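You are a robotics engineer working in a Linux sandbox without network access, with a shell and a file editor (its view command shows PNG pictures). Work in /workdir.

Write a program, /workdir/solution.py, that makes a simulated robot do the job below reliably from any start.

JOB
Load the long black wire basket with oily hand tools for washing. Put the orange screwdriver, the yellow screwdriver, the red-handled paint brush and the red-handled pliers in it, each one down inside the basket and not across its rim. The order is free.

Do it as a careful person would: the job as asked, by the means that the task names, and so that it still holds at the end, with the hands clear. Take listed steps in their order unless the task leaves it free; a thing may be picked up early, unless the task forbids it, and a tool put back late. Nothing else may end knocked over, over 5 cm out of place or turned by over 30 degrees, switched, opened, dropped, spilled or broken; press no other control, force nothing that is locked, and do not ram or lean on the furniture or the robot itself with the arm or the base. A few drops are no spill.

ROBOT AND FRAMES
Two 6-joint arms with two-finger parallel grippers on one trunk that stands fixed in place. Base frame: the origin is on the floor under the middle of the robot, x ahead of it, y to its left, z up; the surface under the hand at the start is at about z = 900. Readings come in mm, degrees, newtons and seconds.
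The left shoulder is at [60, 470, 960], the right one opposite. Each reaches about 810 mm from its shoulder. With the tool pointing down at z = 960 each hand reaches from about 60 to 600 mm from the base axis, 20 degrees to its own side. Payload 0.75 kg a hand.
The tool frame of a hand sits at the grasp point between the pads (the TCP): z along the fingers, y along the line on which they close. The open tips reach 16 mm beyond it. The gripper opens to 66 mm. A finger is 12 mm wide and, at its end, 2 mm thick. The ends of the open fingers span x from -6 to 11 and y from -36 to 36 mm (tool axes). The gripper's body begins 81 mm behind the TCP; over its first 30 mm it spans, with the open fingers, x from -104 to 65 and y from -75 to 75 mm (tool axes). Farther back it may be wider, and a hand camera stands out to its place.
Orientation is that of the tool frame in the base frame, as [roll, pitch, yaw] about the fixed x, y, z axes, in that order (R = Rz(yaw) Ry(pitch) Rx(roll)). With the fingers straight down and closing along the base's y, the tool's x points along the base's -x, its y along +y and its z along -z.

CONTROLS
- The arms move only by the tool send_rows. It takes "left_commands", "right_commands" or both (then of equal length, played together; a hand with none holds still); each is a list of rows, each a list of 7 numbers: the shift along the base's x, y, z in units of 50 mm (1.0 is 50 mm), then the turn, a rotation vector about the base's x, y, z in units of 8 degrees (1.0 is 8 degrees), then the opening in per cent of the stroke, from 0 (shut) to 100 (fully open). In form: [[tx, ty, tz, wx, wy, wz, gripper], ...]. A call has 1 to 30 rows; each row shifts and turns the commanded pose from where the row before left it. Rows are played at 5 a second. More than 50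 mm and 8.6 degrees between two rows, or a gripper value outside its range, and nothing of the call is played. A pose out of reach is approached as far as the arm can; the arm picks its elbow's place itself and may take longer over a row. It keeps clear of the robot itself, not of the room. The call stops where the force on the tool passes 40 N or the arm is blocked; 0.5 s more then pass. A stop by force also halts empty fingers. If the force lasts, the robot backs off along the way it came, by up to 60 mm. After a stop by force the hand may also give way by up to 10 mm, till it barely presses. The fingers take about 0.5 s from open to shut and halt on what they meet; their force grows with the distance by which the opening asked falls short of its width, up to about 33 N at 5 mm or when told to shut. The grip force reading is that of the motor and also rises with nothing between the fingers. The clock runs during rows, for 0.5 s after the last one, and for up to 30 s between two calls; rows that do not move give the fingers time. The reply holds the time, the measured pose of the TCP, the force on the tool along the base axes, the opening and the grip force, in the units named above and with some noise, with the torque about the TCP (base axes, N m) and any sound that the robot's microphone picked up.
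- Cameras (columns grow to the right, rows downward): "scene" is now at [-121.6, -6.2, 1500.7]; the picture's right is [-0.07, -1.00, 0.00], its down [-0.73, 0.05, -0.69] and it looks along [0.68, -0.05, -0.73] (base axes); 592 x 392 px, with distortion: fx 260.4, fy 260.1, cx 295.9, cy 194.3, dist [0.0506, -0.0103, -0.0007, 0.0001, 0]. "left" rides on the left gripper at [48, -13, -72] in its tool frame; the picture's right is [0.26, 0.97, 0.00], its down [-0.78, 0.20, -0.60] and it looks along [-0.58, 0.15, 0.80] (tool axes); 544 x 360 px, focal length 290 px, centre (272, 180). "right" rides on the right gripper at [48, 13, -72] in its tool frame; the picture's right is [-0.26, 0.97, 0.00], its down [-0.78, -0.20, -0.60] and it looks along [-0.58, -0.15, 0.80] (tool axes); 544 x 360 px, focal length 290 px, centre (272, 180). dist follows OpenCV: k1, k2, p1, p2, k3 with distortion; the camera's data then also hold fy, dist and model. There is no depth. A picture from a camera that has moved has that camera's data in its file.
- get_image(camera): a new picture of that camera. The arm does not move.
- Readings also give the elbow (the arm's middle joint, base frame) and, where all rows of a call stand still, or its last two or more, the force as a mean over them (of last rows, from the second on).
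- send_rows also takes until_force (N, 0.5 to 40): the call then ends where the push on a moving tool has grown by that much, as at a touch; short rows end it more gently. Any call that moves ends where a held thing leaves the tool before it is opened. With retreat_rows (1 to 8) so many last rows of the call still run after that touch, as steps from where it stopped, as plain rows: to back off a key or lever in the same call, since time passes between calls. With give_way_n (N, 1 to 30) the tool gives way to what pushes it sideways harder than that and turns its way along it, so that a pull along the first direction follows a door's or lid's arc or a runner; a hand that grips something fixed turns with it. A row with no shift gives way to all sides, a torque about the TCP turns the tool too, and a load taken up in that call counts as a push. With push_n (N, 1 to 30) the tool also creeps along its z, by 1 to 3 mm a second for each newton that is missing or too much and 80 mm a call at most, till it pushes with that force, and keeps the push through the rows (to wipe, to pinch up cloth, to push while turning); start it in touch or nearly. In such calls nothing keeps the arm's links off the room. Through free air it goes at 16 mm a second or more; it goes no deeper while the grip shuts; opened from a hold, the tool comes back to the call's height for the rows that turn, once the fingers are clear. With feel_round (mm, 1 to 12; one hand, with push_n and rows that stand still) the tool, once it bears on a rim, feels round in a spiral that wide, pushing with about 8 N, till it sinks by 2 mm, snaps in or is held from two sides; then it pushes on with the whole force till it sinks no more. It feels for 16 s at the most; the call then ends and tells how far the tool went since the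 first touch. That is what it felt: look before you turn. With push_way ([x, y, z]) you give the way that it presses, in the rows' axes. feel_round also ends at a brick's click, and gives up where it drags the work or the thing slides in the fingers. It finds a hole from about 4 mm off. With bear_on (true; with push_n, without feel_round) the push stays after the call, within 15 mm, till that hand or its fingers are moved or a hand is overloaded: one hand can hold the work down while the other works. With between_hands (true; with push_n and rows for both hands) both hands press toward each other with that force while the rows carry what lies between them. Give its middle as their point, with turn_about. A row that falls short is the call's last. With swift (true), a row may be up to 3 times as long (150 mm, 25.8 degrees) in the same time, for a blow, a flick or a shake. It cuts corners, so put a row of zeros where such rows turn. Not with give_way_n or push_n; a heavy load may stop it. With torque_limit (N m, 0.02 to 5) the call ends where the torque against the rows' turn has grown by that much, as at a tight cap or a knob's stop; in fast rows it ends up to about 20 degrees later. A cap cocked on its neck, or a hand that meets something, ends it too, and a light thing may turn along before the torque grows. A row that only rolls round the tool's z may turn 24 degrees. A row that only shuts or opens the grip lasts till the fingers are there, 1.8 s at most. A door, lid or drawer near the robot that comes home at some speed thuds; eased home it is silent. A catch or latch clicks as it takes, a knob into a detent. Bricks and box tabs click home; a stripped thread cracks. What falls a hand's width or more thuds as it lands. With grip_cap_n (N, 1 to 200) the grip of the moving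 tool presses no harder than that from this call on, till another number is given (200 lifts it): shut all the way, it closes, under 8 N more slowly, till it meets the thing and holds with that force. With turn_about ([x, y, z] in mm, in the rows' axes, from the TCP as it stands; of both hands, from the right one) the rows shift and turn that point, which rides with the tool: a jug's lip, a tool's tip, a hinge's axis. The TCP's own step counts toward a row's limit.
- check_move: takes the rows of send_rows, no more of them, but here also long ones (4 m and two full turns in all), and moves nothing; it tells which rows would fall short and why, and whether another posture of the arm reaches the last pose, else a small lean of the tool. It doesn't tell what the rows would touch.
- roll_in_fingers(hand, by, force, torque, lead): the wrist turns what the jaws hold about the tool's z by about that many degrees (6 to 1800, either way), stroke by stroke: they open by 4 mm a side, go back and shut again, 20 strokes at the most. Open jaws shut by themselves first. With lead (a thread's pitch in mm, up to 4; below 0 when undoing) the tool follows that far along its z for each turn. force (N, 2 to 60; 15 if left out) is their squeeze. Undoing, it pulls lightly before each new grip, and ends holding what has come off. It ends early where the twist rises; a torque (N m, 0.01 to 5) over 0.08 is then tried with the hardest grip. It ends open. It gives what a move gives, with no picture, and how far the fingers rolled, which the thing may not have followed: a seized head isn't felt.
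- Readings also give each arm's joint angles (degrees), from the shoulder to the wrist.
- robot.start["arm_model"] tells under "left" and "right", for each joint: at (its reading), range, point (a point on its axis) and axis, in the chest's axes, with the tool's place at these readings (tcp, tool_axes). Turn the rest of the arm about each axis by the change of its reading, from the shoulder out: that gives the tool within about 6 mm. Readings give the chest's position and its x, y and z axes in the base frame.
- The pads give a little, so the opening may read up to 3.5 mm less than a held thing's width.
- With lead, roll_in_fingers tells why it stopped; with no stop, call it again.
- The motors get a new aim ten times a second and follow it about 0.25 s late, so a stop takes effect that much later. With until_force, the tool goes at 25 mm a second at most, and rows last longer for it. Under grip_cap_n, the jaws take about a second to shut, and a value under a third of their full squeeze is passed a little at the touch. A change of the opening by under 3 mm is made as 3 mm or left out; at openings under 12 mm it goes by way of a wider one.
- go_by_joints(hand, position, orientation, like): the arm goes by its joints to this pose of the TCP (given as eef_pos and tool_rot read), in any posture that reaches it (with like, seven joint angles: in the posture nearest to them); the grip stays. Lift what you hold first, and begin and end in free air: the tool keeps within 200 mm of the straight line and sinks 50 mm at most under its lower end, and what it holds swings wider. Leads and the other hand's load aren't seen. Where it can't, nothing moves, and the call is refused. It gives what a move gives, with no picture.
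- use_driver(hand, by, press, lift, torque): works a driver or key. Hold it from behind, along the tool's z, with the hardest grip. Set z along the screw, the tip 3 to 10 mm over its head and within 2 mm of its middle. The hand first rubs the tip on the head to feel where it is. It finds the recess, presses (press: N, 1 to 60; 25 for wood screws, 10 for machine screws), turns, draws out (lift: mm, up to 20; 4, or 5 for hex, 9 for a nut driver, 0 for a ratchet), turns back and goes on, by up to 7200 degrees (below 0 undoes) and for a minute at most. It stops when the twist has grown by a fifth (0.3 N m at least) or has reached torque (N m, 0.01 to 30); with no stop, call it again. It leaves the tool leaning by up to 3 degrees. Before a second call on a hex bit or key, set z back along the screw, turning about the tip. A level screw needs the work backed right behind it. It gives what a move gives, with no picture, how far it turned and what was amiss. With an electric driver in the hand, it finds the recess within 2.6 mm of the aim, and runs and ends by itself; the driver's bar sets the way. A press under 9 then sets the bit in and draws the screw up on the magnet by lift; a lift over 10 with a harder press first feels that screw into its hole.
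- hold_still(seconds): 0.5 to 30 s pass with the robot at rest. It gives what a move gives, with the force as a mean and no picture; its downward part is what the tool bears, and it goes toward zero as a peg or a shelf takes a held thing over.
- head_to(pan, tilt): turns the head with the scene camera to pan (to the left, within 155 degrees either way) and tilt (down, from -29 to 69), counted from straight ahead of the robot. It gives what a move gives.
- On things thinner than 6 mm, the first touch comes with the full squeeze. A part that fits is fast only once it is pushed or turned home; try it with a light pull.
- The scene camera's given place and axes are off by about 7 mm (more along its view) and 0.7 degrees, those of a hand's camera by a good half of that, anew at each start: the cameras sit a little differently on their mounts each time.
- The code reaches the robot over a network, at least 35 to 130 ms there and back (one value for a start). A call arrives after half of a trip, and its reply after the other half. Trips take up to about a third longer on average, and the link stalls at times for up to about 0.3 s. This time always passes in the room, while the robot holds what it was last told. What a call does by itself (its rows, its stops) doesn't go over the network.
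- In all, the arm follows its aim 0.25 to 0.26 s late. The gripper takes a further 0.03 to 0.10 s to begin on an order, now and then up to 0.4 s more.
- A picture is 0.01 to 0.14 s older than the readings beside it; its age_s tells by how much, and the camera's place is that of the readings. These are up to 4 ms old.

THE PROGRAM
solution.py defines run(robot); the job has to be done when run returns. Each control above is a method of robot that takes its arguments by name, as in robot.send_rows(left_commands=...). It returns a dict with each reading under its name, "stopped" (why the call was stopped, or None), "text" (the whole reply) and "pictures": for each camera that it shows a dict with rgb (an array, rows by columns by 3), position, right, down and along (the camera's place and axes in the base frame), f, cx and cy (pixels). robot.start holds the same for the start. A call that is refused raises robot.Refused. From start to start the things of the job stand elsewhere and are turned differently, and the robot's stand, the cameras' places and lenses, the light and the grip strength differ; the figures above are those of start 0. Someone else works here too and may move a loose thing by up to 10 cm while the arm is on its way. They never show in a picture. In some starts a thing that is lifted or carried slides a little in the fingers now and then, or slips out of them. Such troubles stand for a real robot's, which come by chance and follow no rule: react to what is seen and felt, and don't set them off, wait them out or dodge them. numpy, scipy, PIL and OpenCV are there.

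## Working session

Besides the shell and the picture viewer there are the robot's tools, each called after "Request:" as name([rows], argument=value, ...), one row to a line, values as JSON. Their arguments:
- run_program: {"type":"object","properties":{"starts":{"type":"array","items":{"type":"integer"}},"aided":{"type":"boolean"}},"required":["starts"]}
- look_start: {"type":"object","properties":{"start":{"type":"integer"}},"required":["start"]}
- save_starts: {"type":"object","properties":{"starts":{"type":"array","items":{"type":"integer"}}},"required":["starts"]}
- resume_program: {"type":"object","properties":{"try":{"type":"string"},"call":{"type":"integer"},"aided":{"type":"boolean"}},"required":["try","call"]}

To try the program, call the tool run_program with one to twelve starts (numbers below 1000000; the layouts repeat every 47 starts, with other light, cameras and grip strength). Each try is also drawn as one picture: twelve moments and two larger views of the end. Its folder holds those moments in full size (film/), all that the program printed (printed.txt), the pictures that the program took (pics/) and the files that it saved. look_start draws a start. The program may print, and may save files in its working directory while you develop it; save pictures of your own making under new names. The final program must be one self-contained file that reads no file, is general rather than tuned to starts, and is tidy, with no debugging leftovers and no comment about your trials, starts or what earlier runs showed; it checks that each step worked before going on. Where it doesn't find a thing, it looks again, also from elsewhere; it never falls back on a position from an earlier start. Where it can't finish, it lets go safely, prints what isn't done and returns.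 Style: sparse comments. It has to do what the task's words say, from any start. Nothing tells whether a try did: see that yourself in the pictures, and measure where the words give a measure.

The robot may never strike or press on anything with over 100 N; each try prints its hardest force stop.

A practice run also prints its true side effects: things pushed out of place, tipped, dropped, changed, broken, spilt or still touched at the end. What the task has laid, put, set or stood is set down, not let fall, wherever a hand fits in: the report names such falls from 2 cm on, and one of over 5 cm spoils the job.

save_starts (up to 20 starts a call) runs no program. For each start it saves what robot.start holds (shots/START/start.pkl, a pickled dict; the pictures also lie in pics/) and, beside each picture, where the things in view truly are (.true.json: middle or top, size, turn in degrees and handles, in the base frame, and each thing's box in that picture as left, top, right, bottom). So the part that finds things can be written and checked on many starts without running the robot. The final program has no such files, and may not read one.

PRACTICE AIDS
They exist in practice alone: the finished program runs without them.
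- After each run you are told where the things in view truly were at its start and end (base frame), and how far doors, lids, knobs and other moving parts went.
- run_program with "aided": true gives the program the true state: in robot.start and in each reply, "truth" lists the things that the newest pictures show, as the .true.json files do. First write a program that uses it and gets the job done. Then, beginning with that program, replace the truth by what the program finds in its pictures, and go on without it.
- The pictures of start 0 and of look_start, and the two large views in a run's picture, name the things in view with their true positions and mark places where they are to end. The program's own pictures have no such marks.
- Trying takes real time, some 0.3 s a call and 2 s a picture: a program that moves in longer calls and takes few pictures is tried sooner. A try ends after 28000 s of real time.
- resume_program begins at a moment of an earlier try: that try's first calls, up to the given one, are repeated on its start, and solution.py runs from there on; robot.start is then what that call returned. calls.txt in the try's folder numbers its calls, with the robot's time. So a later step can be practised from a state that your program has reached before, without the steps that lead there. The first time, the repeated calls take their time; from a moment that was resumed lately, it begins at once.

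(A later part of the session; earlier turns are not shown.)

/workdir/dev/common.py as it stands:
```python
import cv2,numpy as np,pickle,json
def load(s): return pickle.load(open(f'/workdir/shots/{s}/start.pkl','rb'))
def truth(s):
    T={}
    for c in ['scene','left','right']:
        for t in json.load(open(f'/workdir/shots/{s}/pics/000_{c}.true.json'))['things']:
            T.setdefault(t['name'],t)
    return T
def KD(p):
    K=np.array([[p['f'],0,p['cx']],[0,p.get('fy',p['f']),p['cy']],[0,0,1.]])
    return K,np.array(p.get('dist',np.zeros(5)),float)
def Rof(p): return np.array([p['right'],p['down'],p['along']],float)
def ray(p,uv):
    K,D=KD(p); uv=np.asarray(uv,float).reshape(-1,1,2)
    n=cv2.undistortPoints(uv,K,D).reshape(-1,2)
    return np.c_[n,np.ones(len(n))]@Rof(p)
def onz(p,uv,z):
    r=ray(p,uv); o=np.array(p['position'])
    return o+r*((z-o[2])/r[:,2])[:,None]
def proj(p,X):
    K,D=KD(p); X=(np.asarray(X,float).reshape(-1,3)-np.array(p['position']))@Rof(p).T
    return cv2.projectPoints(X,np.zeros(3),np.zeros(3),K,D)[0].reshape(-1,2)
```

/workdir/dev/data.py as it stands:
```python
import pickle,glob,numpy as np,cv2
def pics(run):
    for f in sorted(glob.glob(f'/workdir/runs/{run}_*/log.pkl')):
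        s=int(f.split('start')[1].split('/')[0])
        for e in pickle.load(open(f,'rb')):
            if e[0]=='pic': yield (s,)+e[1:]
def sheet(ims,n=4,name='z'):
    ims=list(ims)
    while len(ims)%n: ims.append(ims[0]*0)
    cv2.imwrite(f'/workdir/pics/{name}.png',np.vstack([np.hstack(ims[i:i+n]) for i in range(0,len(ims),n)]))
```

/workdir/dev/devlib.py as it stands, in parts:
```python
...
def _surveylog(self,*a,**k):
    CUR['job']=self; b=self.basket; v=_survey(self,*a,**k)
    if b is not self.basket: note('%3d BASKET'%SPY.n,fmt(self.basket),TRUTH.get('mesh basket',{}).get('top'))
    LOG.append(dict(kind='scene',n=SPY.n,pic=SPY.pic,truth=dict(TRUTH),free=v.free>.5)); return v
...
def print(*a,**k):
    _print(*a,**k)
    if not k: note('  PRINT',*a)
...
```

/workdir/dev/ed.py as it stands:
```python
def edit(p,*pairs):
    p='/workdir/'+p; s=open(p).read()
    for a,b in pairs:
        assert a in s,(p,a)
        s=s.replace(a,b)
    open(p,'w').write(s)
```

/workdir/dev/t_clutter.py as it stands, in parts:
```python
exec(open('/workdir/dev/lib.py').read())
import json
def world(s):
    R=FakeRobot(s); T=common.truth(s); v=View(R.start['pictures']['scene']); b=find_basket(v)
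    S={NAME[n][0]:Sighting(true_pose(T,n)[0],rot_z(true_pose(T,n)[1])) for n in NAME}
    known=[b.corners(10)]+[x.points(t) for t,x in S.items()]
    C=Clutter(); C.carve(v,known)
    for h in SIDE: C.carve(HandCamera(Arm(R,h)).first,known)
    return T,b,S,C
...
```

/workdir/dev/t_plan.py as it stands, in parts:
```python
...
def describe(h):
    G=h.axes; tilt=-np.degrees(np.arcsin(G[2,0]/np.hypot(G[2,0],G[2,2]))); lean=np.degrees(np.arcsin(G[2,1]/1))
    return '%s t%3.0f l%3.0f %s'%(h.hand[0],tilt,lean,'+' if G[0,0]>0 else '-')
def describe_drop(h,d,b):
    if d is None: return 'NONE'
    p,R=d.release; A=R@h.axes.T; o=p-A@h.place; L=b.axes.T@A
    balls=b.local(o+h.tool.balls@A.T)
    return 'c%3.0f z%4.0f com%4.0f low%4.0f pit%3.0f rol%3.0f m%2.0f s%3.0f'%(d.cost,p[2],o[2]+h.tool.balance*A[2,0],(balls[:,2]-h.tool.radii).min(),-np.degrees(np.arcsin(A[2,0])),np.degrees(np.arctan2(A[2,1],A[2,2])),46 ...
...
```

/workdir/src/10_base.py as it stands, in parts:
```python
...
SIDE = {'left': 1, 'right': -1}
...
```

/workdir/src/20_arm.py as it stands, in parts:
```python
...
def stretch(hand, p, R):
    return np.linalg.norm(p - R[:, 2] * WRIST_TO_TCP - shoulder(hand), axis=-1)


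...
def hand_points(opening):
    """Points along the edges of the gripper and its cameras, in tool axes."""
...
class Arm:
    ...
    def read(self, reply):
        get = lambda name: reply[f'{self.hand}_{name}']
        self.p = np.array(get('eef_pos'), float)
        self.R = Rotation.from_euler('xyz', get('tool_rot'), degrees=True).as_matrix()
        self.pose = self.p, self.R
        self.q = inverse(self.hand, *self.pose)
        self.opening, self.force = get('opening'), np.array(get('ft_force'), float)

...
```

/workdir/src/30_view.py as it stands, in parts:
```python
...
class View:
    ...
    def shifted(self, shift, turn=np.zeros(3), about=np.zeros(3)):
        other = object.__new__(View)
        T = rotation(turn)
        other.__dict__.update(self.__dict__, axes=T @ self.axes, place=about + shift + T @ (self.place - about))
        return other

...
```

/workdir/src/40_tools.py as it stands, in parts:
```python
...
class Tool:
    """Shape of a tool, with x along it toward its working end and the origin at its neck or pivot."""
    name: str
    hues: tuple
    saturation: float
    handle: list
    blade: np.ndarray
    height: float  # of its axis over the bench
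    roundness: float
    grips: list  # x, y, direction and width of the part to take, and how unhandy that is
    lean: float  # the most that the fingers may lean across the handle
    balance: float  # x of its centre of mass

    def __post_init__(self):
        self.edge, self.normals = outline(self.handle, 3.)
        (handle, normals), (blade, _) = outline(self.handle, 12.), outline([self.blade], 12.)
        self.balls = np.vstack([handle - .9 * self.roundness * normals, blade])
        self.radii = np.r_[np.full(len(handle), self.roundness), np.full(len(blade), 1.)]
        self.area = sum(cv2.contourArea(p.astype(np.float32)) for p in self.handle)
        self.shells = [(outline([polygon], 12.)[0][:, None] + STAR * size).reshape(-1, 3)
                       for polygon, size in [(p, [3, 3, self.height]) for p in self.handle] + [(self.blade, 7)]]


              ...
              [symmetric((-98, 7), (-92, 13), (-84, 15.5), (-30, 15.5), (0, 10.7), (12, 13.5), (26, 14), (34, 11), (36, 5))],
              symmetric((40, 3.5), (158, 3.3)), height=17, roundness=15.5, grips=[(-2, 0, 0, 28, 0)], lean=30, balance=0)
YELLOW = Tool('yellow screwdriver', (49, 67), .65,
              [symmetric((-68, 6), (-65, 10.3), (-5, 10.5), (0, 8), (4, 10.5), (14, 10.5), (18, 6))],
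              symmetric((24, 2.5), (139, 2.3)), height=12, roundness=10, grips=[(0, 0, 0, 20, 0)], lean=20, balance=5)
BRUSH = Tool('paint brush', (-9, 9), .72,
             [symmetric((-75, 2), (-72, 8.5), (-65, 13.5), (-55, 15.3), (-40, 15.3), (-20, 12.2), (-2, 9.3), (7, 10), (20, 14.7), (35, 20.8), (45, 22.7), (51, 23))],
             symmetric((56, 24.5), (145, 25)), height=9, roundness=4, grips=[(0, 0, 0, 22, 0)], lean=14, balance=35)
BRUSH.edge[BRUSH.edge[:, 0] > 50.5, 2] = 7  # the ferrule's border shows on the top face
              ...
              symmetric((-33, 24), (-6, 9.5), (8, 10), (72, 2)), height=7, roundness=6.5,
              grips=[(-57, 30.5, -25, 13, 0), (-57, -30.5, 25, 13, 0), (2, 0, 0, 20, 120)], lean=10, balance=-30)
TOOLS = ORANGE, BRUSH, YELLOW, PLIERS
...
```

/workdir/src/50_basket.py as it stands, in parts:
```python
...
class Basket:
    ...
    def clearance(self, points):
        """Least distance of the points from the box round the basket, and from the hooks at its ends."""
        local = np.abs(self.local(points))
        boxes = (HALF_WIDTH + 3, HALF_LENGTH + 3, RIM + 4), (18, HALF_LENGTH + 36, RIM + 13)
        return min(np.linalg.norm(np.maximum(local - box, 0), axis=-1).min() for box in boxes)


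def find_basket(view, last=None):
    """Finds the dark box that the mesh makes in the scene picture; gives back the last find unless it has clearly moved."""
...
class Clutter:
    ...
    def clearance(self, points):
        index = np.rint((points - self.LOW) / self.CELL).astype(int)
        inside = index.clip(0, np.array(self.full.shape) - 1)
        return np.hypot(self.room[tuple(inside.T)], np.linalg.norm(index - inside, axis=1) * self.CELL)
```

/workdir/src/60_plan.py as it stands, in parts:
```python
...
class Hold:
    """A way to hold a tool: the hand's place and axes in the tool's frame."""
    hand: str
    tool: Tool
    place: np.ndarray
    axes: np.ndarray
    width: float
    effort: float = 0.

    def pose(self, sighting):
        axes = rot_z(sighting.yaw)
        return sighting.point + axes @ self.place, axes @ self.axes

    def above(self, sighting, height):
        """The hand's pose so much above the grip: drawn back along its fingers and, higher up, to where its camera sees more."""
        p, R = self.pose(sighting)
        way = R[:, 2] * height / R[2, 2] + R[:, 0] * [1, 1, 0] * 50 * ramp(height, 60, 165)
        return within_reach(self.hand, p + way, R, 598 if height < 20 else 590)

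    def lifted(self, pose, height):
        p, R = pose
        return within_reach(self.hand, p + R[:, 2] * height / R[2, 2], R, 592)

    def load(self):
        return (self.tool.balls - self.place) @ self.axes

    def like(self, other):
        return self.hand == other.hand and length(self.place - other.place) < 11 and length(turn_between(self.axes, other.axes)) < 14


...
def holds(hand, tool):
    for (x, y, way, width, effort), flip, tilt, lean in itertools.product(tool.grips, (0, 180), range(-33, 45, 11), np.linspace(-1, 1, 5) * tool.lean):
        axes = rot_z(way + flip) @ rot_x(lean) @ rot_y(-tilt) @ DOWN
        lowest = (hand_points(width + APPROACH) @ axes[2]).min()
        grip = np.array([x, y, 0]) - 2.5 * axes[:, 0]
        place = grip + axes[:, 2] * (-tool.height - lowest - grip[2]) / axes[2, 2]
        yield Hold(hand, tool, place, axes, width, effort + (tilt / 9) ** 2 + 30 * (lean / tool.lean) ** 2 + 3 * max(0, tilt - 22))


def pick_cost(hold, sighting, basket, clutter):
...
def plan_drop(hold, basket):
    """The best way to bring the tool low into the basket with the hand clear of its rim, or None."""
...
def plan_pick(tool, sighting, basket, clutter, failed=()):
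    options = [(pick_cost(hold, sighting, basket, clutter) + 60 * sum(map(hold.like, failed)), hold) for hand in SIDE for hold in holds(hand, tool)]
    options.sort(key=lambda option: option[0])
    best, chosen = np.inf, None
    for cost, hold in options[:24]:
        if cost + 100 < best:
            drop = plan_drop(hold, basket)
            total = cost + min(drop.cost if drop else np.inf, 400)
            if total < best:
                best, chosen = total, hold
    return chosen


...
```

View /workdir/start0/pics/000_scene.png

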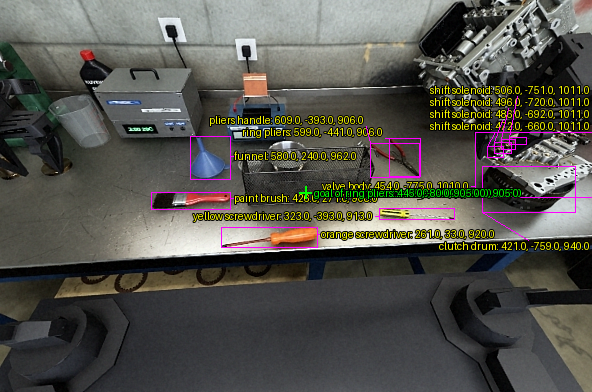

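```bash
cd /workdir && cat dev/t_clutter.py && python3 - <<'E'
import sys; sys.path.insert(0,'/workdir/dev'); from ed import edit
edit('src/40_tools.py',
("    grips: list  # x, y, direction and width of the part to take, and how unhandy that is\n    lean: float  # the most that the fingers may lean across the handle\n",
 "    grips: list  # x, y, direction and width of the part to take, and whether the tool can be carried by it\n    lean: float  # the most that the fingers may lean across the handle and still hold it firmly\n"),
("grips=[(-2, 0, 0, 28, 0)], lean=30","grips=[(-2, 0, 0, 28, True)], lean=30"),
("grips=[(0, 0, 0, 20, 0)], lean=20","grips=[(0, 0, 0, 20, True)], lean=15"),
("grips=[(0, 0, 0, 22, 0)], lean=14","grips=[(0, 0, 0, 22, True)], lean=5"),
("grips=[(-57, 30.5, -25, 13, 0), (-57, -30.5, 25, 13, 0), (2, 0, 0, 20, 120)], lean=10","grips=[(-57, 30.5, -25, 13, True), (-57, -30.5, 25, 13, True), (2, 0, 0, 20, False)], lean=8"))
edit('src/60_plan.py',
("    width: float\n    effort: float = 0.\n","    width: float\n    effort: float\n    firm: bool  # if not, it only serves to shift the tool on the bench\n"),
("""    for (x, y, way, width, effort), flip, tilt, lean in itertools.product(tool.grips, (0, 180), range(-33, 45, 11), np.linspace(-1, 1, 5) * tool.lean):
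""","""    leans = [*np.linspace(-1, 1, 5) * tool.lean] + [lean for lean in (-28, -16, 16, 28) if abs(lean) > tool.lean + 4]
    for (x, y, way, width, firm), flip, tilt, lean in itertools.product(tool.grips, (0, 180), range(-33, 45, 11), leans):
"""),
("""        yield Hold(hand, tool, place, axes, width, effort + (tilt / 9) ** 2 + 30 * (lean / tool.lean) ** 2 + 3 * max(0, tilt - 22))
""","""        firm = firm and abs(lean) <= tool.lean
        effort = (tilt / 9) ** 2 + 3 * max(0, tilt - 22) + (70 * abs(lean / tool.lean) ** 1.3 if firm else 320 + 2 * abs(lean))
        yield Hold(hand, tool, place, axes, width, effort, firm)
"""),
("""            drop = plan_drop(hold, basket)
            total = cost + min(drop.cost if drop else np.inf, 400)
""","""            drop = hold.firm and plan_drop(hold, basket)
            total = cost + (min(drop.cost, 400) if drop else 400 if hold.firm else 150)
"""))
E
sed -i "s/'+' if G\[0,0\]>0 else '-')$/('+' if G[0,0]>0 else '-')+('' if h.firm else ' WEAK'))/" dev/t_plan.py; grep -n WEAK dev/t_plan.py
(python3 dev/t_plan.py 'range(0,18)' > /tmp/p1.txt 2>&1 &) ; python3 dev/t_plan.py 'range(18,36)' > /tmp/p2.txt 2>&1; sleep 5; cat /tmp/p1.txt /tmp/p2.txt | sort -k2,2 -s
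```

```text
exec(open('/workdir/dev/lib.py').read())
import json
def world(s):
    R=FakeRobot(s); T=common.truth(s); v=View(R.start['pictures']['scene']); b=find_basket(v)
    S={NAME[n][0]:Sighting(true_pose(T,n)[0],rot_z(true_pose(T,n)[1])) for n in NAME}
    known=[b.corners(10)]+[x.points(t) for t,x in S.items()]
    C=Clutter(); C.carve(v,known)
    for h in SIDE: C.carve(HandCamera(Arm(R,h)).first,known)
    return T,b,S,C
def plan_view(T,b,S,C,k=.3):
    top=((C.room==0)*(np.arange(1,16)-3)).max(2)
    im=cv2.resize(np.dstack([np.where(top>0,60+top*15,0).astype(np.uint8)]*3)[::-1,::-1],None,fx=10*k,fy=10*k,interpolation=cv2.INTER_NEAREST)
    im=np.vstack([im,np.zeros((int(170*k),im.shape[1],3),np.uint8)])
    px=lambda P: np.stack([(855-P[:,1])*k,(895-P[:,0])*k],1).astype(np.int32)
    cv2.polylines(im,[cv2.convexHull(px(b.corners()))],True,(255,255,0))
    for t,x in S.items(): cv2.polylines(im,[cv2.convexHull(px(x.points(t)))],True,(0,255,0))
    for n in ('valve body','funnel'):
        if n in T:
            t=T[n]; P=np.array(t['centre'])+np.array([[-1,-1,0],[-1,1,0],[1,1,0],[1,-1,0]])*np.array(t['size'])/2@rot_z(t['yaw']).T
            cv2.polylines(im,[px(P)],True,(0,0,255))
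    return im,px
if __name__=='__main__':
    sheet([plan_view(*world(s))[0] for s in (0,6,12,13,16,18,21,25,29,30,33,34)],3)
4:    return '%s t%3.0f l%3.0f %s'%(h.hand[0],tilt,lean,('+' if G[0,0]>0 else '-')+('' if h.firm else ' WEAK'))
 0 ora r t-33 l  0 + pc 13 s439 | c134 z1012 com1010 low 930 pit 30 rol-10 m20 s565 2.9s
 1 ora r t 11 l-30 + pc 71 s421 | c150 z1026 com1017 low 946 pit-40 rol-40 m20 s563 1.9s
 2 ora l t-11 l-15 - pc 30 s481 | c178 z1047 com1043 low 940 pit 40 rol  0 m20 s557 2.8s
 3 ora r t-33 l 15 + pc 42 s350 | c122 z1012 com1003 low 923 pit 30 rol 10 m20 s563 1.6s
 4 ora r t -0 l-15 + pc 30 s566 | c152 z1036 com1029 low 926 pit 40 rol-10 m20 s566 2.8s
 5 ora r t -0 l-30 - pc 70 s490 | c146 z1034 com1026 low 924 pit 40 rol 40 m20 s559 1.3s
 6 ora r t-33 l  0 + pc 13 s427 | c152 z1012 com1010 low 930 pit 30 rol-10 m20 s579 2.6s
 7 ora r t-22 l  0 + pc  6 s380 | c140 z1004 com1002 low 947 pit 20 rol -0 m27 s569 3.4s
 8 ora r t-33 l  0 + pc 13 s425 | c155 z1012 com1010 low 930 pit 30 rol-10 m20 s581 2.4s
 9 ora r t 22 l  0 - pc  6 s397 | c138 z1004 com1003 low 948 pit 20 rol  0 m27 s563 1.9s
10 ora r t-33 l 30 + pc 83 s477 | c179 z1057 com1043 low 940 pit 40 rol-20 m27 s566 1.8s
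11 ora r t 11 l  0 + pc  1 s506 | c157 z1020 com1022 low 952 pit-40 rol -0 m27 s562 2.5s
12 ora r t 11 l  0 + pc  1 s560 | c176 z1026 com1028 low 958 pit-40 rol-10 m20 s571 2.6s
13 ora r t-11 l 30 - pc 71 s509 | c165 z1043 com1035 low 933 pit 40 rol-20 m20 s563 2.8s
14 ora r t 22 l 15 + pc 46 s502 | c178 z1038 com1033 low 962 pit-40 rol-10 m20 s562 2.1s
15 ora r t 11 l-30 + pc 72 s490 | c177 z1040 com1031 low 960 pit-40 rol-50 m20 s566 1.8s
16 ora r t 11 l  0 + pc  2 s529 | c163 z1021 com1023 low 953 pit-40 rol -0 m27 s564 2.9s
17 ora r t -0 l 15 + pc 31 s499 | c149 z1036 com1029 low 926 pit 40 rol 20 m20 s563 2.2s
18 ora l t-33 l  0 + pc 13 s427 | c205 z1060 com1058 low 956 pit 40 rol 60 m29 s559 2.9s
19 ora r t-22 l-15 + pc 35 s563 | c142 z1012 com1003 low 948 pit 20 rol-20 m20 s570 2.7s
20 ora r t 11 l  0 - pc  1 s538 | c150 z1026 com1026 low 924 pit 40 rol 10 m20 s573 2.8s
21 ora r t-33 l  0 + pc 13 s389 | c136 z1012 com1010 low 930 pit 30 rol-10 m20 s569 3.8s
22 ora r t 11 l  0 + pc  1 s491 | c159 z1020 com1022 low 952 pit-40 rol -0 m27 s568 2.7s
23 ora r t-33 l  0 + pc 35 s364 | c121 z1004 com1003 low 923 pit 30 rol -0 m27 s565 2.4s
24 ora r t-33 l  0 + pc 13 s464 | c177 z1026 com1025 low 969 pit 20 rol-20 m20 s565 2.6s
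25 ora l t-33 l  0 + pc455 s497 | c135 z1009 com1008 low 928 pit 30 rol -0 m27 s568 2.7s
26 ora r t -0 l  0 - pc  0 s491 | c150 z1028 com1028 low 926 pit 40 rol  0 m27 s555 2.6s
27 ora r t-11 l 15 - pc 36 s571 | c174 z1040 com1036 low 933 pit 40 rol-10 m20 s575 2.4s
28 ora r t 11 l  0 - pc  1 s547 | c144 z1026 com1026 low 924 pit 40 rol 10 m20 s563 2.9s
29 ora l t -0 l  0 - pc  6 s428 | c194 z1040 com1040 low 970 pit-40 rol 10 m20 s566 2.8s
30 ora r t 11 l  0 - pc  1 s520 | c151 z1026 com1026 low 924 pit 40 rol 10 m20 s573 2.5s
31 ora r t-11 l 15 - pc 30 s535 | c183 z1047 com1043 low 940 pit 40 rol -0 m20 s571 3.0s
32 ora r t -0 l-15 + pc 28 s548 | c154 z1036 com1029 low 926 pit 40 rol-10 m20 s569 2.5s
33 ora r t -0 l-15 - pc 28 s465 | c161 z1038 com1034 low 932 pit 40 rol 30 m20 s564 2.9s
34 ora r t 22 l-30 + pc 76 s460 | c123 z1004 com 990 low 945 pit-20 rol-30 m27 s557 1.9s
35 ora r t 11 l  0 - pc  4 s567 | c143 z1026 com1026 low 924 pit 40 rol 10 m20 s566 3.5s
 0 pai l t-33 l -2 - pc144 s395 | c216 z1056 com1040 low 995 pit 20 rol-20 m22 s563 2.0s
 1 pai l t -0 l  0 + pc  2 s447 | c173 z1056 com1027 low 949 pit 40 rol-30 m23 s573 3.2s
 2 pai l t-33 l  0 + pc 13 s265 | c133 z1026 com 999 low 938 pit 30 rol 20 m20 s571 1.4s
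 3 pai l t-33 l  0 - pc 50 s382 | c217 z1053 com1038 low 993 pit 20 rol-20 m20 s573 2.1s
 4 pai l t 22 l  0 + pc  6 s367 | c173 z1054 com1025 low 953 pit 40 rol  0 m20 s566 2.9s
 5 pai l t 11 l  0 + pc  1 s351 | c195 z1070 com1041 low 963 pit 40 rol-30 m23 s564 2.8s
 6 pai l t-33 l -2 - pc150 s429 | c237 z1056 com1040 low 995 pit 20 rol-20 m22 s583 2.1s
 7 pai l t-33 l  0 + pc 13 s240 | c194 z1050 com1031 low 976 pit 20 rol 50 m20 s570 2.9s
 8 pai l t-33 l  0 + pc 13 s393 | c173 z1041 com1021 low 969 pit 20 rol 40 m20 s564 2.7s
 9 pai l t-33 l  0 + pc 27 s446 | c198 z1050 com1031 low 976 pit 20 rol 50 m20 s572 2.7s
10 pai l t-33 l  0 + pc 15 s386 | c169 z1027 com1006 low 961 pit 20 rol 20 m20 s581 2.5s
11 pai l t 22 l  0 + pc  6 s357 | c174 z1054 com1025 low 953 pit 40 rol  0 m20 s568 2.7s
12 pai l t -0 l  0 + pc  0 s339 | c167 z1056 com1027 low 949 pit 40 rol-30 m23 s561 2.7s
13 pai l t 22 l -2 - pc 62 s469 | c214 z1061 com1043 low 986 pit 20 rol 60 m32 s567 2.8s
14 pai l t 11 l  0 + pc 13 s433 | c215 z1078 com1050 low 969 pit 40 rol-40 m26 s573 2.8s
15 pai l t-33 l  0 + pc 15 s396 | c168 z1027 com1006 low 961 pit 20 rol 20 m20 s580 3.4s
16 pai l t-33 l  0 + pc 15 s245 | c173 z1041 com1021 low 969 pit 20 rol 40 m20 s562 2.3s
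17 pai l t -0 l  0 + pc  1 s395 | c168 z1056 com1027 low 949 pit 40 rol-30 m23 s566 3.3s
18 pai l t-33 l  0 + pc 14 s428 | c163 z1051 com1020 low 937 pit 40 rol 50 m20 s576 2.8s
19 pai l t-33 l  0 + pc 13 s459 | c203 z1050 com1031 low 976 pit 20 rol 50 m20 s576 3.1s
20 pai l t-33 l  0 + pc 23 s307 | c211 z1058 com1041 low 983 pit 20 rol 60 m20 s567 2.9s
21 pai l t-33 l  0 - pc 49 s378 | c216 z1053 com1038 low 993 pit 20 rol-20 m20 s572 3.2s
22 pai l t-33 l  0 + pc 13 s387 | c175 z1041 com1021 low 969 pit 20 rol 40 m20 s559 3.2s
23 pai l t-33 l  0 + pc 13 s335 | c193 z1050 com1031 low 976 pit 20 rol 50 m20 s568 3.1s
24 pai l t -0 l  0 + pc  3 s414 | c181 z1063 com1034 low 953 pit 40 rol-40 m26 s566 3.2s
25 pai l t-33 l  0 + pc 13 s298 | c106 z1005 com 978 low 922 pit 30 rol -0 m20 s577 1.0s
26 pai l t-22 l  0 + pc  6 s438 | c219 z1063 com1046 low 988 pit 20 rol 60 m32 s565 2.7s
27 pai l t -0 l  0 - pc  0 s433 | c177 z1054 com1028 low 950 pit 40 rol-30 m23 s575 2.7s
28 pai l t -0 l  0 - pc  0 s446 | NONE 3.7s
29 pai l t-11 l  0 - pc  1 s343 | c171 z1053 com1027 low 953 pit 40 rol-10 m20 s561 3.0s
30 pai l t 22 l  0 + pc  6 s415 | c181 z1054 com1025 low 953 pit 40 rol  0 m20 s575 3.1s
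31 pai l t-33 l  0 + pc 65 s292 | c188 z1041 com1021 low 969 pit 20 rol 40 m20 s578 1.7s
32 pai l t -0 l  0 - pc  0 s310 | c174 z1054 com1028 low 950 pit 40 rol-30 m23 s572 2.8s
33 pai l t 11 l  0 + pc  1 s373 | c156 z1043 com1013 low 941 pit 40 rol  0 m20 s576 1.8s
34 pai l t-33 l  0 + pc 51 s356 | c187 z1041 com1021 low 969 pit 20 rol 40 m20 s578 1.1s
35 pai l t 22 l  0 + pc  7 s330 | c198 z1054 com1025 low 953 pit 40 rol  0 m20 s586 2.0s
 0 pli r t -0 l  0 - pc  2 s566 | c210 z1071 com1045 low 979 pit-10 rol-60 m16 s495 1.0s
 1 pli r t 22 l  0 - pc 12 s467 | c146 z1053 com1009 low 945 pit 40 rol 60 m16 s549 1.3s
 2 pli r t-11 l  0 - pc  2 s563 | c247 z1075 com1060 low 964 pit-30 rol-60 m16 s587 1.0s
 3 pli r t-22 l -4 + pc 34 s537 | c135 z1051 com1003 low 935 pit 40 rol-60 m16 s533 1.2s
 4 pli r t-22 l  0 + pc  6 s545 | c140 z1053 com1006 low 938 pit 40 rol-60 m16 s554 1.0s
 5 pli r t 22 l  0 - pc 21 s489 | c146 z1053 com1009 low 945 pit 40 rol 60 m16 s524 1.3s
 6 pli r t 11 l  0 - pc  2 s543 | c188 z1068 com1027 low 976 pit 30 rol 60 m16 s533 1.0s
 7 pli r t 22 l  0 + pc  6 s538 | c213 z1074 com1059 low 963 pit-30 rol 60 m16 s520 1.1s
 8 pli r t-33 l  4 - pc 61 s574 | c195 z1063 com1053 low 945 pit-40 rol-60 m16 s554 0.8s
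 9 pli r t 22 l  0 + pc  7 s515 | c213 z1074 com1059 low 963 pit-30 rol 60 m16 s520 0.9s
10 pli r t 22 l  0 - pc  6 s521 | c171 z1050 com1007 low 954 pit 30 rol-60 m16 s582 1.0s
11 pli r t-33 l  0 + pc 13 s451 | c114 z1041 com 992 low 928 pit 40 rol 60 m16 s561 0.7s
12 pli r t 44 l  8 + pc225 s596 | c187 z1061 com1048 low 941 pit-40 rol 60 m16 s539 0.4s
13 pli r t-22 l  0 - pc 23 s551 | c213 z1074 com1059 low 963 pit-30 rol-60 m16 s536 1.0s
14 pli r t-22 l  0 - pc  6 s557 | c213 z1074 com1059 low 963 pit-30 rol-60 m16 s536 0.9s
15 pli r t-22 l  0 + pc  6 s505 | c152 z1053 com1006 low 941 pit 40 rol 60 m16 s576 1.1s
16 pli r t-33 l  0 - pc 21 s412 | c208 z1070 com1061 low 953 pit-40 rol-60 m16 s546 1.1s
17 pli r t-11 l  0 + pc 19 s579 | c173 z1069 com1024 low 956 pit 40 rol-60 m16 s537 1.1s
18 pli r t-33 l -4 - pc 42 s540 | c234 z1071 com1055 low 959 pit-30 rol 60 m16 s583 0.9s
19 pli r t-11 l  0 + pc 14 s576 | c173 z1069 com1024 low 956 pit 40 rol-60 m16 s542 1.1s
20 pli r t-33 l  0 + pc 13 s374 | c114 z1041 com 992 low 928 pit 40 rol 60 m16 s545 0.9s
21 pli r t-33 l  0 - pc 13 s543 | c208 z1070 com1061 low 953 pit-40 rol-60 m16 s542 1.0s
22 pli r t 11 l  0 + pc  1 s557 | c216 z1076 com1055 low 973 pit-20 rol 60 m16 s537 1.1s
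23 pli r t-22 l  0 + pc 10 s568 | c140 z1053 com1006 low 938 pit 40 rol-60 m16 s528 1.0s
24 pli r t 22 l  0 - pc  6 s514 | c152 z1050 com1007 low 954 pit 30 rol-60 m16 s561 0.8s
25 pli r t-33 l  0 - pc 88 s553 | c226 z1077 com1068 low 960 pit-40 rol-60 m16 s570 1.0s
26 pli r t 22 l  0 - pc  6 s460 | c146 z1053 com1009 low 945 pit 40 rol 60 m16 s516 0.9s
27 pli r t -0 l  0 - pc  5 s570 | c210 z1071 com1045 low 979 pit-10 rol-60 m16 s519 0.9s
28 pli r t 22 l  0 - pc  7 s489 | c144 z1053 com1009 low 942 pit 40 rol-60 m16 s556 1.3s
29 pli r t-22 l  0 + pc  6 s431 | c140 z1053 com1006 low 941 pit 40 rol 60 m16 s557 0.9s
30 pli r t-22 l  0 + pc  6 s522 | c140 z1053 com1006 low 938 pit 40 rol-60 m16 s533 1.1s
31 pli r t-11 l  0 - pc  2 s562 | c215 z1075 com1060 low 964 pit-30 rol-60 m16 s529 1.0s
32 pli r t-33 l  0 + pc 13 s321 | c115 z1041 com 992 low 925 pit 40 rol-60 m16 s561 0.9s
33 pli r t -0 l  0 - pc  0 s550 | c210 z1071 com1045 low 979 pit-10 rol-60 m16 s520 1.1s
34 pli r t-33 l  0 + pc 15 s542 | c114 z1041 com 992 low 928 pit 40 rol 60 m16 s534 0.6s
35 pli r t-22 l  0 - pc  9 s558 | c213 z1074 com1059 low 963 pit-30 rol-60 m16 s490 1.1s
 0 yel r t-22 l  0 + pc  7 s370 | c137 z1004 com 996 low 949 pit 20 rol -0 m33 s572 2.8s
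 1 yel r t -0 l  0 - pc  1 s317 | c157 z1029 com1024 low 937 pit 40 rol 10 m20 s568 2.7s
 2 yel r t 22 l  0 - pc  6 s329 | c233 z1060 com1055 low 988 pit 30 rol-60 m34 s572 2.8s
 3 yel r t-33 l  0 + pc 13 s374 | c116 z1004 com 996 low 928 pit 30 rol -0 m33 s560 2.6s
 4 yel r t-33 l  0 + pc 13 s204 | c116 z1004 com 996 low 928 pit 30 rol -0 m33 s561 1.6s
 5 yel r t-33 l  0 + pc 13 s325 | c122 z1004 com 996 low 928 pit 30 rol -0 m33 s572 3.9s
 6 yel r t-33 l 15 + pc252 s346 | c127 z1012 com 997 low 929 pit 30 rol -0 m20 s574 0.4s
 7 yel r t-33 l  0 + pc 13 s354 | c125 z1004 com 996 low 928 pit 30 rol -0 m33 s575 2.6s
 8 yel r t 22 l  0 - pc 10 s350 | c151 z1022 com1014 low 947 pit 30 rol-20 m20 s565 2.8s
 9 yel r t-33 l  0 + pc 13 s364 | c118 z1004 com 996 low 928 pit 30 rol -0 m33 s567 2.6s
10 yel r t-33 l  0 + pc 13 s374 | c159 z1026 com1017 low 951 pit 30 rol-30 m20 s568 2.5s
11 yel r t-22 l  0 - pc 15 s298 | c154 z1015 com1011 low 960 pit-40 rol  0 m33 s562 1.0s
12 yel r t 11 l  0 + pc  1 s340 | c170 z1042 com1033 low 946 pit 40 rol 10 m20 s563 2.4s
13 yel r t 22 l  0 - pc  6 s322 | c151 z1022 com1014 low 947 pit 30 rol-20 m20 s563 2.6s
14 yel r t 22 l  0 - pc 17 s398 | c152 z1022 com1014 low 947 pit 30 rol-20 m20 s566 2.7s
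15 yel r t 22 l  0 - pc  6 s392 | c167 z1030 com1023 low 956 pit 30 rol-30 m20 s564 2.6s
16 yel r t-22 l  0 + pc  6 s371 | c138 z1004 com 996 low 949 pit 20 rol -0 m33 s572 2.8s
17 yel r t-33 l  0 + pc 13 s230 | c116 z1004 com 996 low 928 pit 30 rol -0 m33 s551 2.0s
18 yel r t-33 l  0 + pc 13 s498 | c210 z1050 com1042 low 976 pit 30 rol-50 m20 s574 2.6s
19 yel r t-22 l -7 + pc 36 s362 | c114 z1005 com 993 low 926 pit 30 rol-20 m20 s564 2.8s
20 yel r t-33 l  0 + pc 13 s252 | c123 z1004 com 996 low 928 pit 30 rol -0 m33 s572 3.1s
21 yel r t-22 l  0 + pc  6 s280 | c138 z1004 com 996 low 949 pit 20 rol -0 m33 s572 2.7s
22 yel r t-22 l  0 + pc  6 s371 | c133 z1004 com 996 low 949 pit 20 rol -0 m33 s564 2.8s
23 yel r t -0 l  0 - pc  0 s338 | c152 z1028 com1023 low 936 pit 40 rol  0 m33 s559 2.9s
24 yel r t 22 l  0 - pc  6 s350 | c167 z1030 com1023 low 956 pit 30 rol-30 m20 s565 3.3s
25 yel r t 11 l  0 + pc  1 s382 | c181 z1042 com1033 low 946 pit 40 rol 10 m20 s577 2.6s
26 yel r t 22 l  0 - pc  6 s291 | c122 z1007 com 998 low 931 pit 30 rol  0 m33 s565 1.2s
27 yel r t-33 l  0 + pc 13 s322 | c141 z1017 com1008 low 941 pit 30 rol-20 m20 s567 2.5s
28 yel r t-33 l  0 - pc 13 s273 | c142 z1007 com1004 low 952 pit-40 rol  0 m33 s567 1.1s
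29 yel r t-11 l  0 - pc  1 s348 | c168 z1036 com1031 low 944 pit 40 rol 10 m20 s559 2.2s
30 yel r t 22 l  7 - pc 34 s359 | c113 z1004 com 993 low 926 pit 30 rol-20 m20 s554 2.7s
31 yel r t-33 l  0 + pc 13 s298 | c152 z1013 com1006 low 960 pit 20 rol-20 m20 s565 2.8s
32 yel r t 11 l  0 - pc  1 s292 | c148 z1023 com1016 low 929 pit 40 rol 10 m20 s577 2.8s
33 yel r t 22 l  0 + pc  6 s301 | c163 z1017 com1016 low 964 pit-40 rol-10 m20 s569 0.7s
34 yel r t-11 l  7 + pc 38 s479 | c122 z1012 com1001 low 932 pit 30 rol 20 m20 s564 0.3s
35 yel r t 22 l  0 - pc  6 s347 | c122 z1007 com 998 low 931 pit 30 rol  0 m33 s560 1.7s
```

```bash
cd /workdir && cat > dev/t_opts.py <<'E'
exec(open('/workdir/dev/t_plan.py').read().replace("__name__=='__main__'","0"))
for s,name in eval(sys.argv[1]):
    T,b,S,C=world(s); t=[t for t in TOOLS if t.name[:2]==name][0]
    print(s,t.name,S[t].point,S[t].yaw,b.centre,b.yaw)
    O=sorted([(pick_cost(h,S[t],b,C),i,h) for i,h in enumerate(h for hand in SIDE for h in holds(hand,t))])
    for c,_,h in O[:8]:
        down=[h.above(S[t],z) for z in (0,30,60,90,120)]; up=[h.lifted(h.pose(S[t]),z) for z in (60,90,120)]
        body=np.vstack([p+hand_points(h.width+APPROACH)@R.T for p,R in down+up])
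        print('  ',describe(h),'pc%3.0f eff %3.0f s%3.0f bask %.0f clut %.0f'%(c,h.effort,stretch(h.hand,*h.pose(S[t])),b.clearance(body),C.clearance(body).min()),describe_drop(h,plan_drop(h,b),b) if h.firm else '')
E
python3 dev/t_opts.py '[(25,"or"),(6,"ye"),(12,"pl"),(0,"pa"),(6,"pa"),(28,"pa")]'; python3 - <<'E'
import sys; sys.path.insert(0,'/workdir/dev')
from data import *
import common,cv2
ims=[cv2.resize(common.load(s)['pictures']['scene']['rgb'][70:290,120:520,::-1],None,fx=2,fy=2,interpolation=cv2.INTER_CUBIC) for s in (25,6,12,28)]
sheet(ims,2)
E
```

```text
25 orange screwdriver [360. -19. 920.] -90.0 [433.5  40.    0. ] 2.25
   r t -0 l  0 - pc443 eff   0 s564 bask 0 clut 200 c192 z1040 com1040 low 969 pit-40 rol-10 m20 s563
   l t-11 l  0 + pc443 eff   1 s560 bask 0 clut 200 c175 z1014 com1015 low 985 pit-10 rol -0 m27 s559
   r t-11 l  0 - pc443 eff   1 s533 bask 0 clut 200 c198 z1043 com1043 low 941 pit 40 rol 10 m20 s582
   r t 11 l  0 + pc443 eff   1 s537 bask 0 clut 200 c195 z1040 com1042 low 971 pit-40 rol-20 m27 s564
   l t 11 l  0 - pc444 eff   1 s564 bask 0 clut 200 c172 z1040 com1039 low 937 pit 40 rol-20 m27 s570
   r t -0 l  0 + pc445 eff   0 s568 bask 0 clut 200 c198 z1036 com1039 low 980 pit-30 rol-20 m20 s559
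   l t 22 l  0 - pc448 eff   6 s532 bask 0 clut 200 c160 z1014 com1013 low 933 pit 30 rol 10 m20 s581
   l t-22 l  0 + pc448 eff   6 s528 bask 0 clut 200 c157 z1015 com1013 low 934 pit 30 rol 10 m20 s579
6 yellow screwdriver [ 415.9 -285.4  913. ] 93.0 [487. -87.   0.] 0.45
   r t 22 l-15 - pc251 eff  76 s356 bask 3 clut 118 c141 z1014 com1000 low 954 pit 20 rol  0 m20 s565
   r t-33 l 15 + pc252 eff  83 s346 bask 4 clut 52 c127 z1012 com 997 low 929 pit 30 rol -0 m20 s574
   r t 33 l-15 - pc285 eff 116 s347 bask 4 clut 73 c128 z1013 com 997 low 930 pit 30 rol  0 m20 s575
   r t 44 l-15 - pc328 eff 160 s341 bask 4 clut 28 c122 z1013 com 997 low 929 pit 30 rol  0 m20 s567
   r t -0 l  0 - pc442 eff   0 s432 bask 0 clut 196 c174 z1029 com1024 low 937 pit 40 rol 10 m20 s582
   r t -0 l  0 + pc442 eff   0 s430 bask 0 clut 180 c171 z1034 com1026 low 939 pit 40 rol 10 m20 s580
   r t-11 l  0 - pc443 eff   1 s447 bask 0 clut 240 c168 z1036 com1031 low 944 pit 40 rol 10 m20 s558
   r t 11 l  0 - pc443 eff   1 s417 bask 0 clut 158 c167 z1028 com1021 low 954 pit 30 rol-20 m20 s569
12 pliers [ 722. -369.  906.] 178.0 [465.  -26.5   0. ] 0.9
   r t 44 l -4 + pc179 eff 118 s595 bask 121 clut 81 c233 z1051 com1076 low 968 pit-40 rol 60 m16 s568
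   r t 44 l -8 + pc208 eff 160 s591 bask 109 clut 86 c231 z1051 com1076 low 968 pit-40 rol 60 m16 s557
   r t 44 l  8 + pc225 eff 160 s596 bask 72 clut 71 c187 z1061 com1048 low 941 pit-40 rol 60 m16 s539
   r t-33 l  0 - WEAK pc335 eff 333 s566 bask 96 clut 106 
   r t-33 l  4 - WEAK pc345 eff 341 s568 bask 85 clut 106 
   r t-33 l  8 - WEAK pc355 eff 349 s570 bask 74 clut 114 
   r t 33 l  0 + WEAK pc372 eff 366 s571 bask 88 clut 106 
   r t-33 l 16 - WEAK pc377 eff 365 s575 bask 52 clut 130 
0 paint brush [426.6 236.  908. ] 91.0 [459. -79.   0.] -1.05
   l t-33 l -2 - pc144 eff  42 s395 bask 86 clut 10 c216 z1056 com1040 low 995 pit 20 rol-20 m22 s563
   l t 33 l  2 + pc165 eff  75 s397 bask 66 clut 10 c207 z1055 com1030 low 974 pit 30 rol  0 m20 s580
   l t-33 l  0 - pc169 eff  13 s402 bask 86 clut 0 c214 z1053 com1038 low 993 pit 20 rol-20 m20 s569
   l t-33 l -5 - pc174 eff  83 s388 bask 87 clut 10 c216 z1051 com1034 low 993 pit 20 rol-10 m20 s575
   l t 33 l  0 + pc188 eff  46 s404 bask 65 clut 0 c215 z1053 com1029 low 973 pit 30 rol  0 m20 s585
   l t 44 l  2 + pc194 eff 118 s382 bask 88 clut 10 c237 z1041 com1044 low1001 pit-20 rol-40 m20 s579
   l t 22 l  0 + pc195 eff   6 s423 bask 37 clut 0 c201 z1069 com1040 low 966 pit 40 rol-10 m20 s571
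   l t 22 l  2 + pc197 eff  34 s416 bask 37 clut 0 c191 z1054 com1025 low 953 pit 40 rol -0 m20 s582
6 paint brush [481.3 259.3 908. ] 97.0 [487. -87.   0.] 0.45
   l t-33 l -2 - pc150 eff  42 s429 bask 115 clut 10 c237 z1056 com1040 low 995 pit 20 rol-20 m22 s583
   l t 33 l  0 + pc153 eff  46 s438 bask 94 clut 10 c242 z1068 com1049 low1001 pit 20 rol-30 m20 s578
   l t-33 l  0 - pc168 eff  13 s436 bask 114 clut 0 c233 z1062 com1047 low 998 pit 20 rol-30 m20 s574
   l t 44 l  0 + pc170 eff  90 s422 bask 116 clut 14 c293 z1057 com1068 low1007 pit-30 rol-60 m32 s586
   l t 33 l  2 + pc177 eff  75 s431 bask 94 clut 10 c239 z1070 com1051 low1002 pit 20 rol-30 m20 s574
   l t-33 l -5 - pc186 eff  83 s422 bask 116 clut 10 c232 z1058 com1041 low 997 pit 20 rol-20 m20 s579
   l t 44 l  2 + pc195 eff 118 s415 bask 117 clut 14 c287 z1056 com1066 low1005 pit-30 rol-60 m20 s585
   l t 44 l -2 + pc199 eff 118 s428 bask 117 clut 14 NONE
28 paint brush [383.9 206.  908. ] 53.0 [ 474.5 -179.     0. ] -2.4
   l t -0 l  0 - pc  0 eff   0 s446 bask 107 clut 60 NONE
   l t -0 l  0 + pc  0 eff   0 s446 bask 108 clut 60 NONE
   l t-11 l  0 - pc  1 eff   1 s445 bask 118 clut 50 NONE
   l t 11 l  0 - pc  1 eff   1 s448 bask 95 clut 71 NONE
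   l t-11 l  0 + pc  1 eff   1 s448 bask 96 clut 70 NONE
   l t 11 l  0 + pc  2 eff   1 s445 bask 119 clut 42 NONE
   l t 22 l  0 - pc  6 eff   6 s451 bask 90 clut 82 NONE
   l t-22 l  0 + pc  6 eff   6 s451 bask 90 clut 82 NONE
```

View /workdir/pics/z.png

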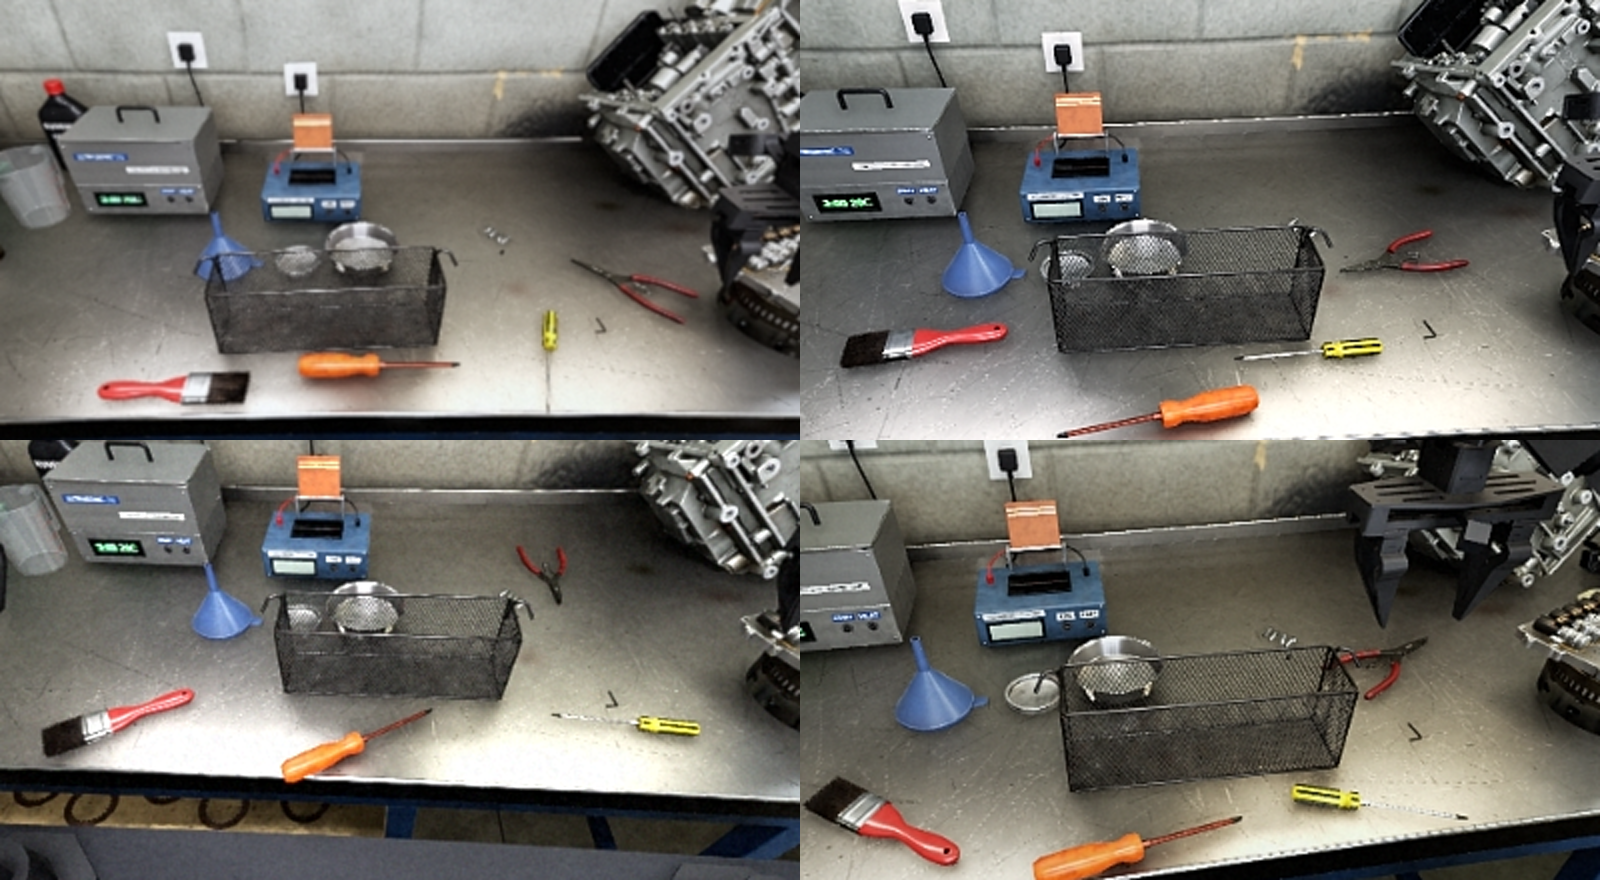

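```bash
cd /workdir && python3 - <<'E'
import sys; sys.path.insert(0,'/workdir/dev')
import common
for s in (25,6): print(common.truth(s).get('mesh basket'))
print(list(common.truth(25)))
from ed import edit
edit('dev/t_clutter.py',("b=find_basket(v)\n","b=find_basket(v)\n    off=(b.centre-T['mesh basket'].get('top',T['mesh basket'].get('centre')))*[1,1,0]; b=replace(b,centre=b.centre-off); v=v.shifted(-off)\n"))
E
python3 dev/t_opts.py '[(25,"or"),(6,"ye"),(0,"pa"),(6,"pa")]'
```

```text
{'name': 'mesh basket', 'top': [453.0, 33.0, 905.0], 'size': [340.0, 82.0], 'yaw': -88.0}
None
['orange screwdriver', 'mesh basket', 'yellow screwdriver', 'paint brush', 'ring pliers', 'hex key', 'shift solenoid', 'pliers handle', 'clutch drum', 'valve body']Traceback (most recent call last):
  File "/workdir/dev/t_opts.py", line 1, in <module>
    exec(open('/workdir/dev/t_plan.py').read().replace("__name__=='__main__'","0"))
    ~~~~^^^^^^^^^^^^^^^^^^^^^^^^^^^^^^^^^^^^^^^^^^^^^^^^^^^^^^^^^^^^^^^^^^^^^^^^^^^
  File "<string>", line 1, in <module>
  File "<string>", line 24, in <module>
  File "<string>", line 5, in world
KeyError: 'mesh basket'
```

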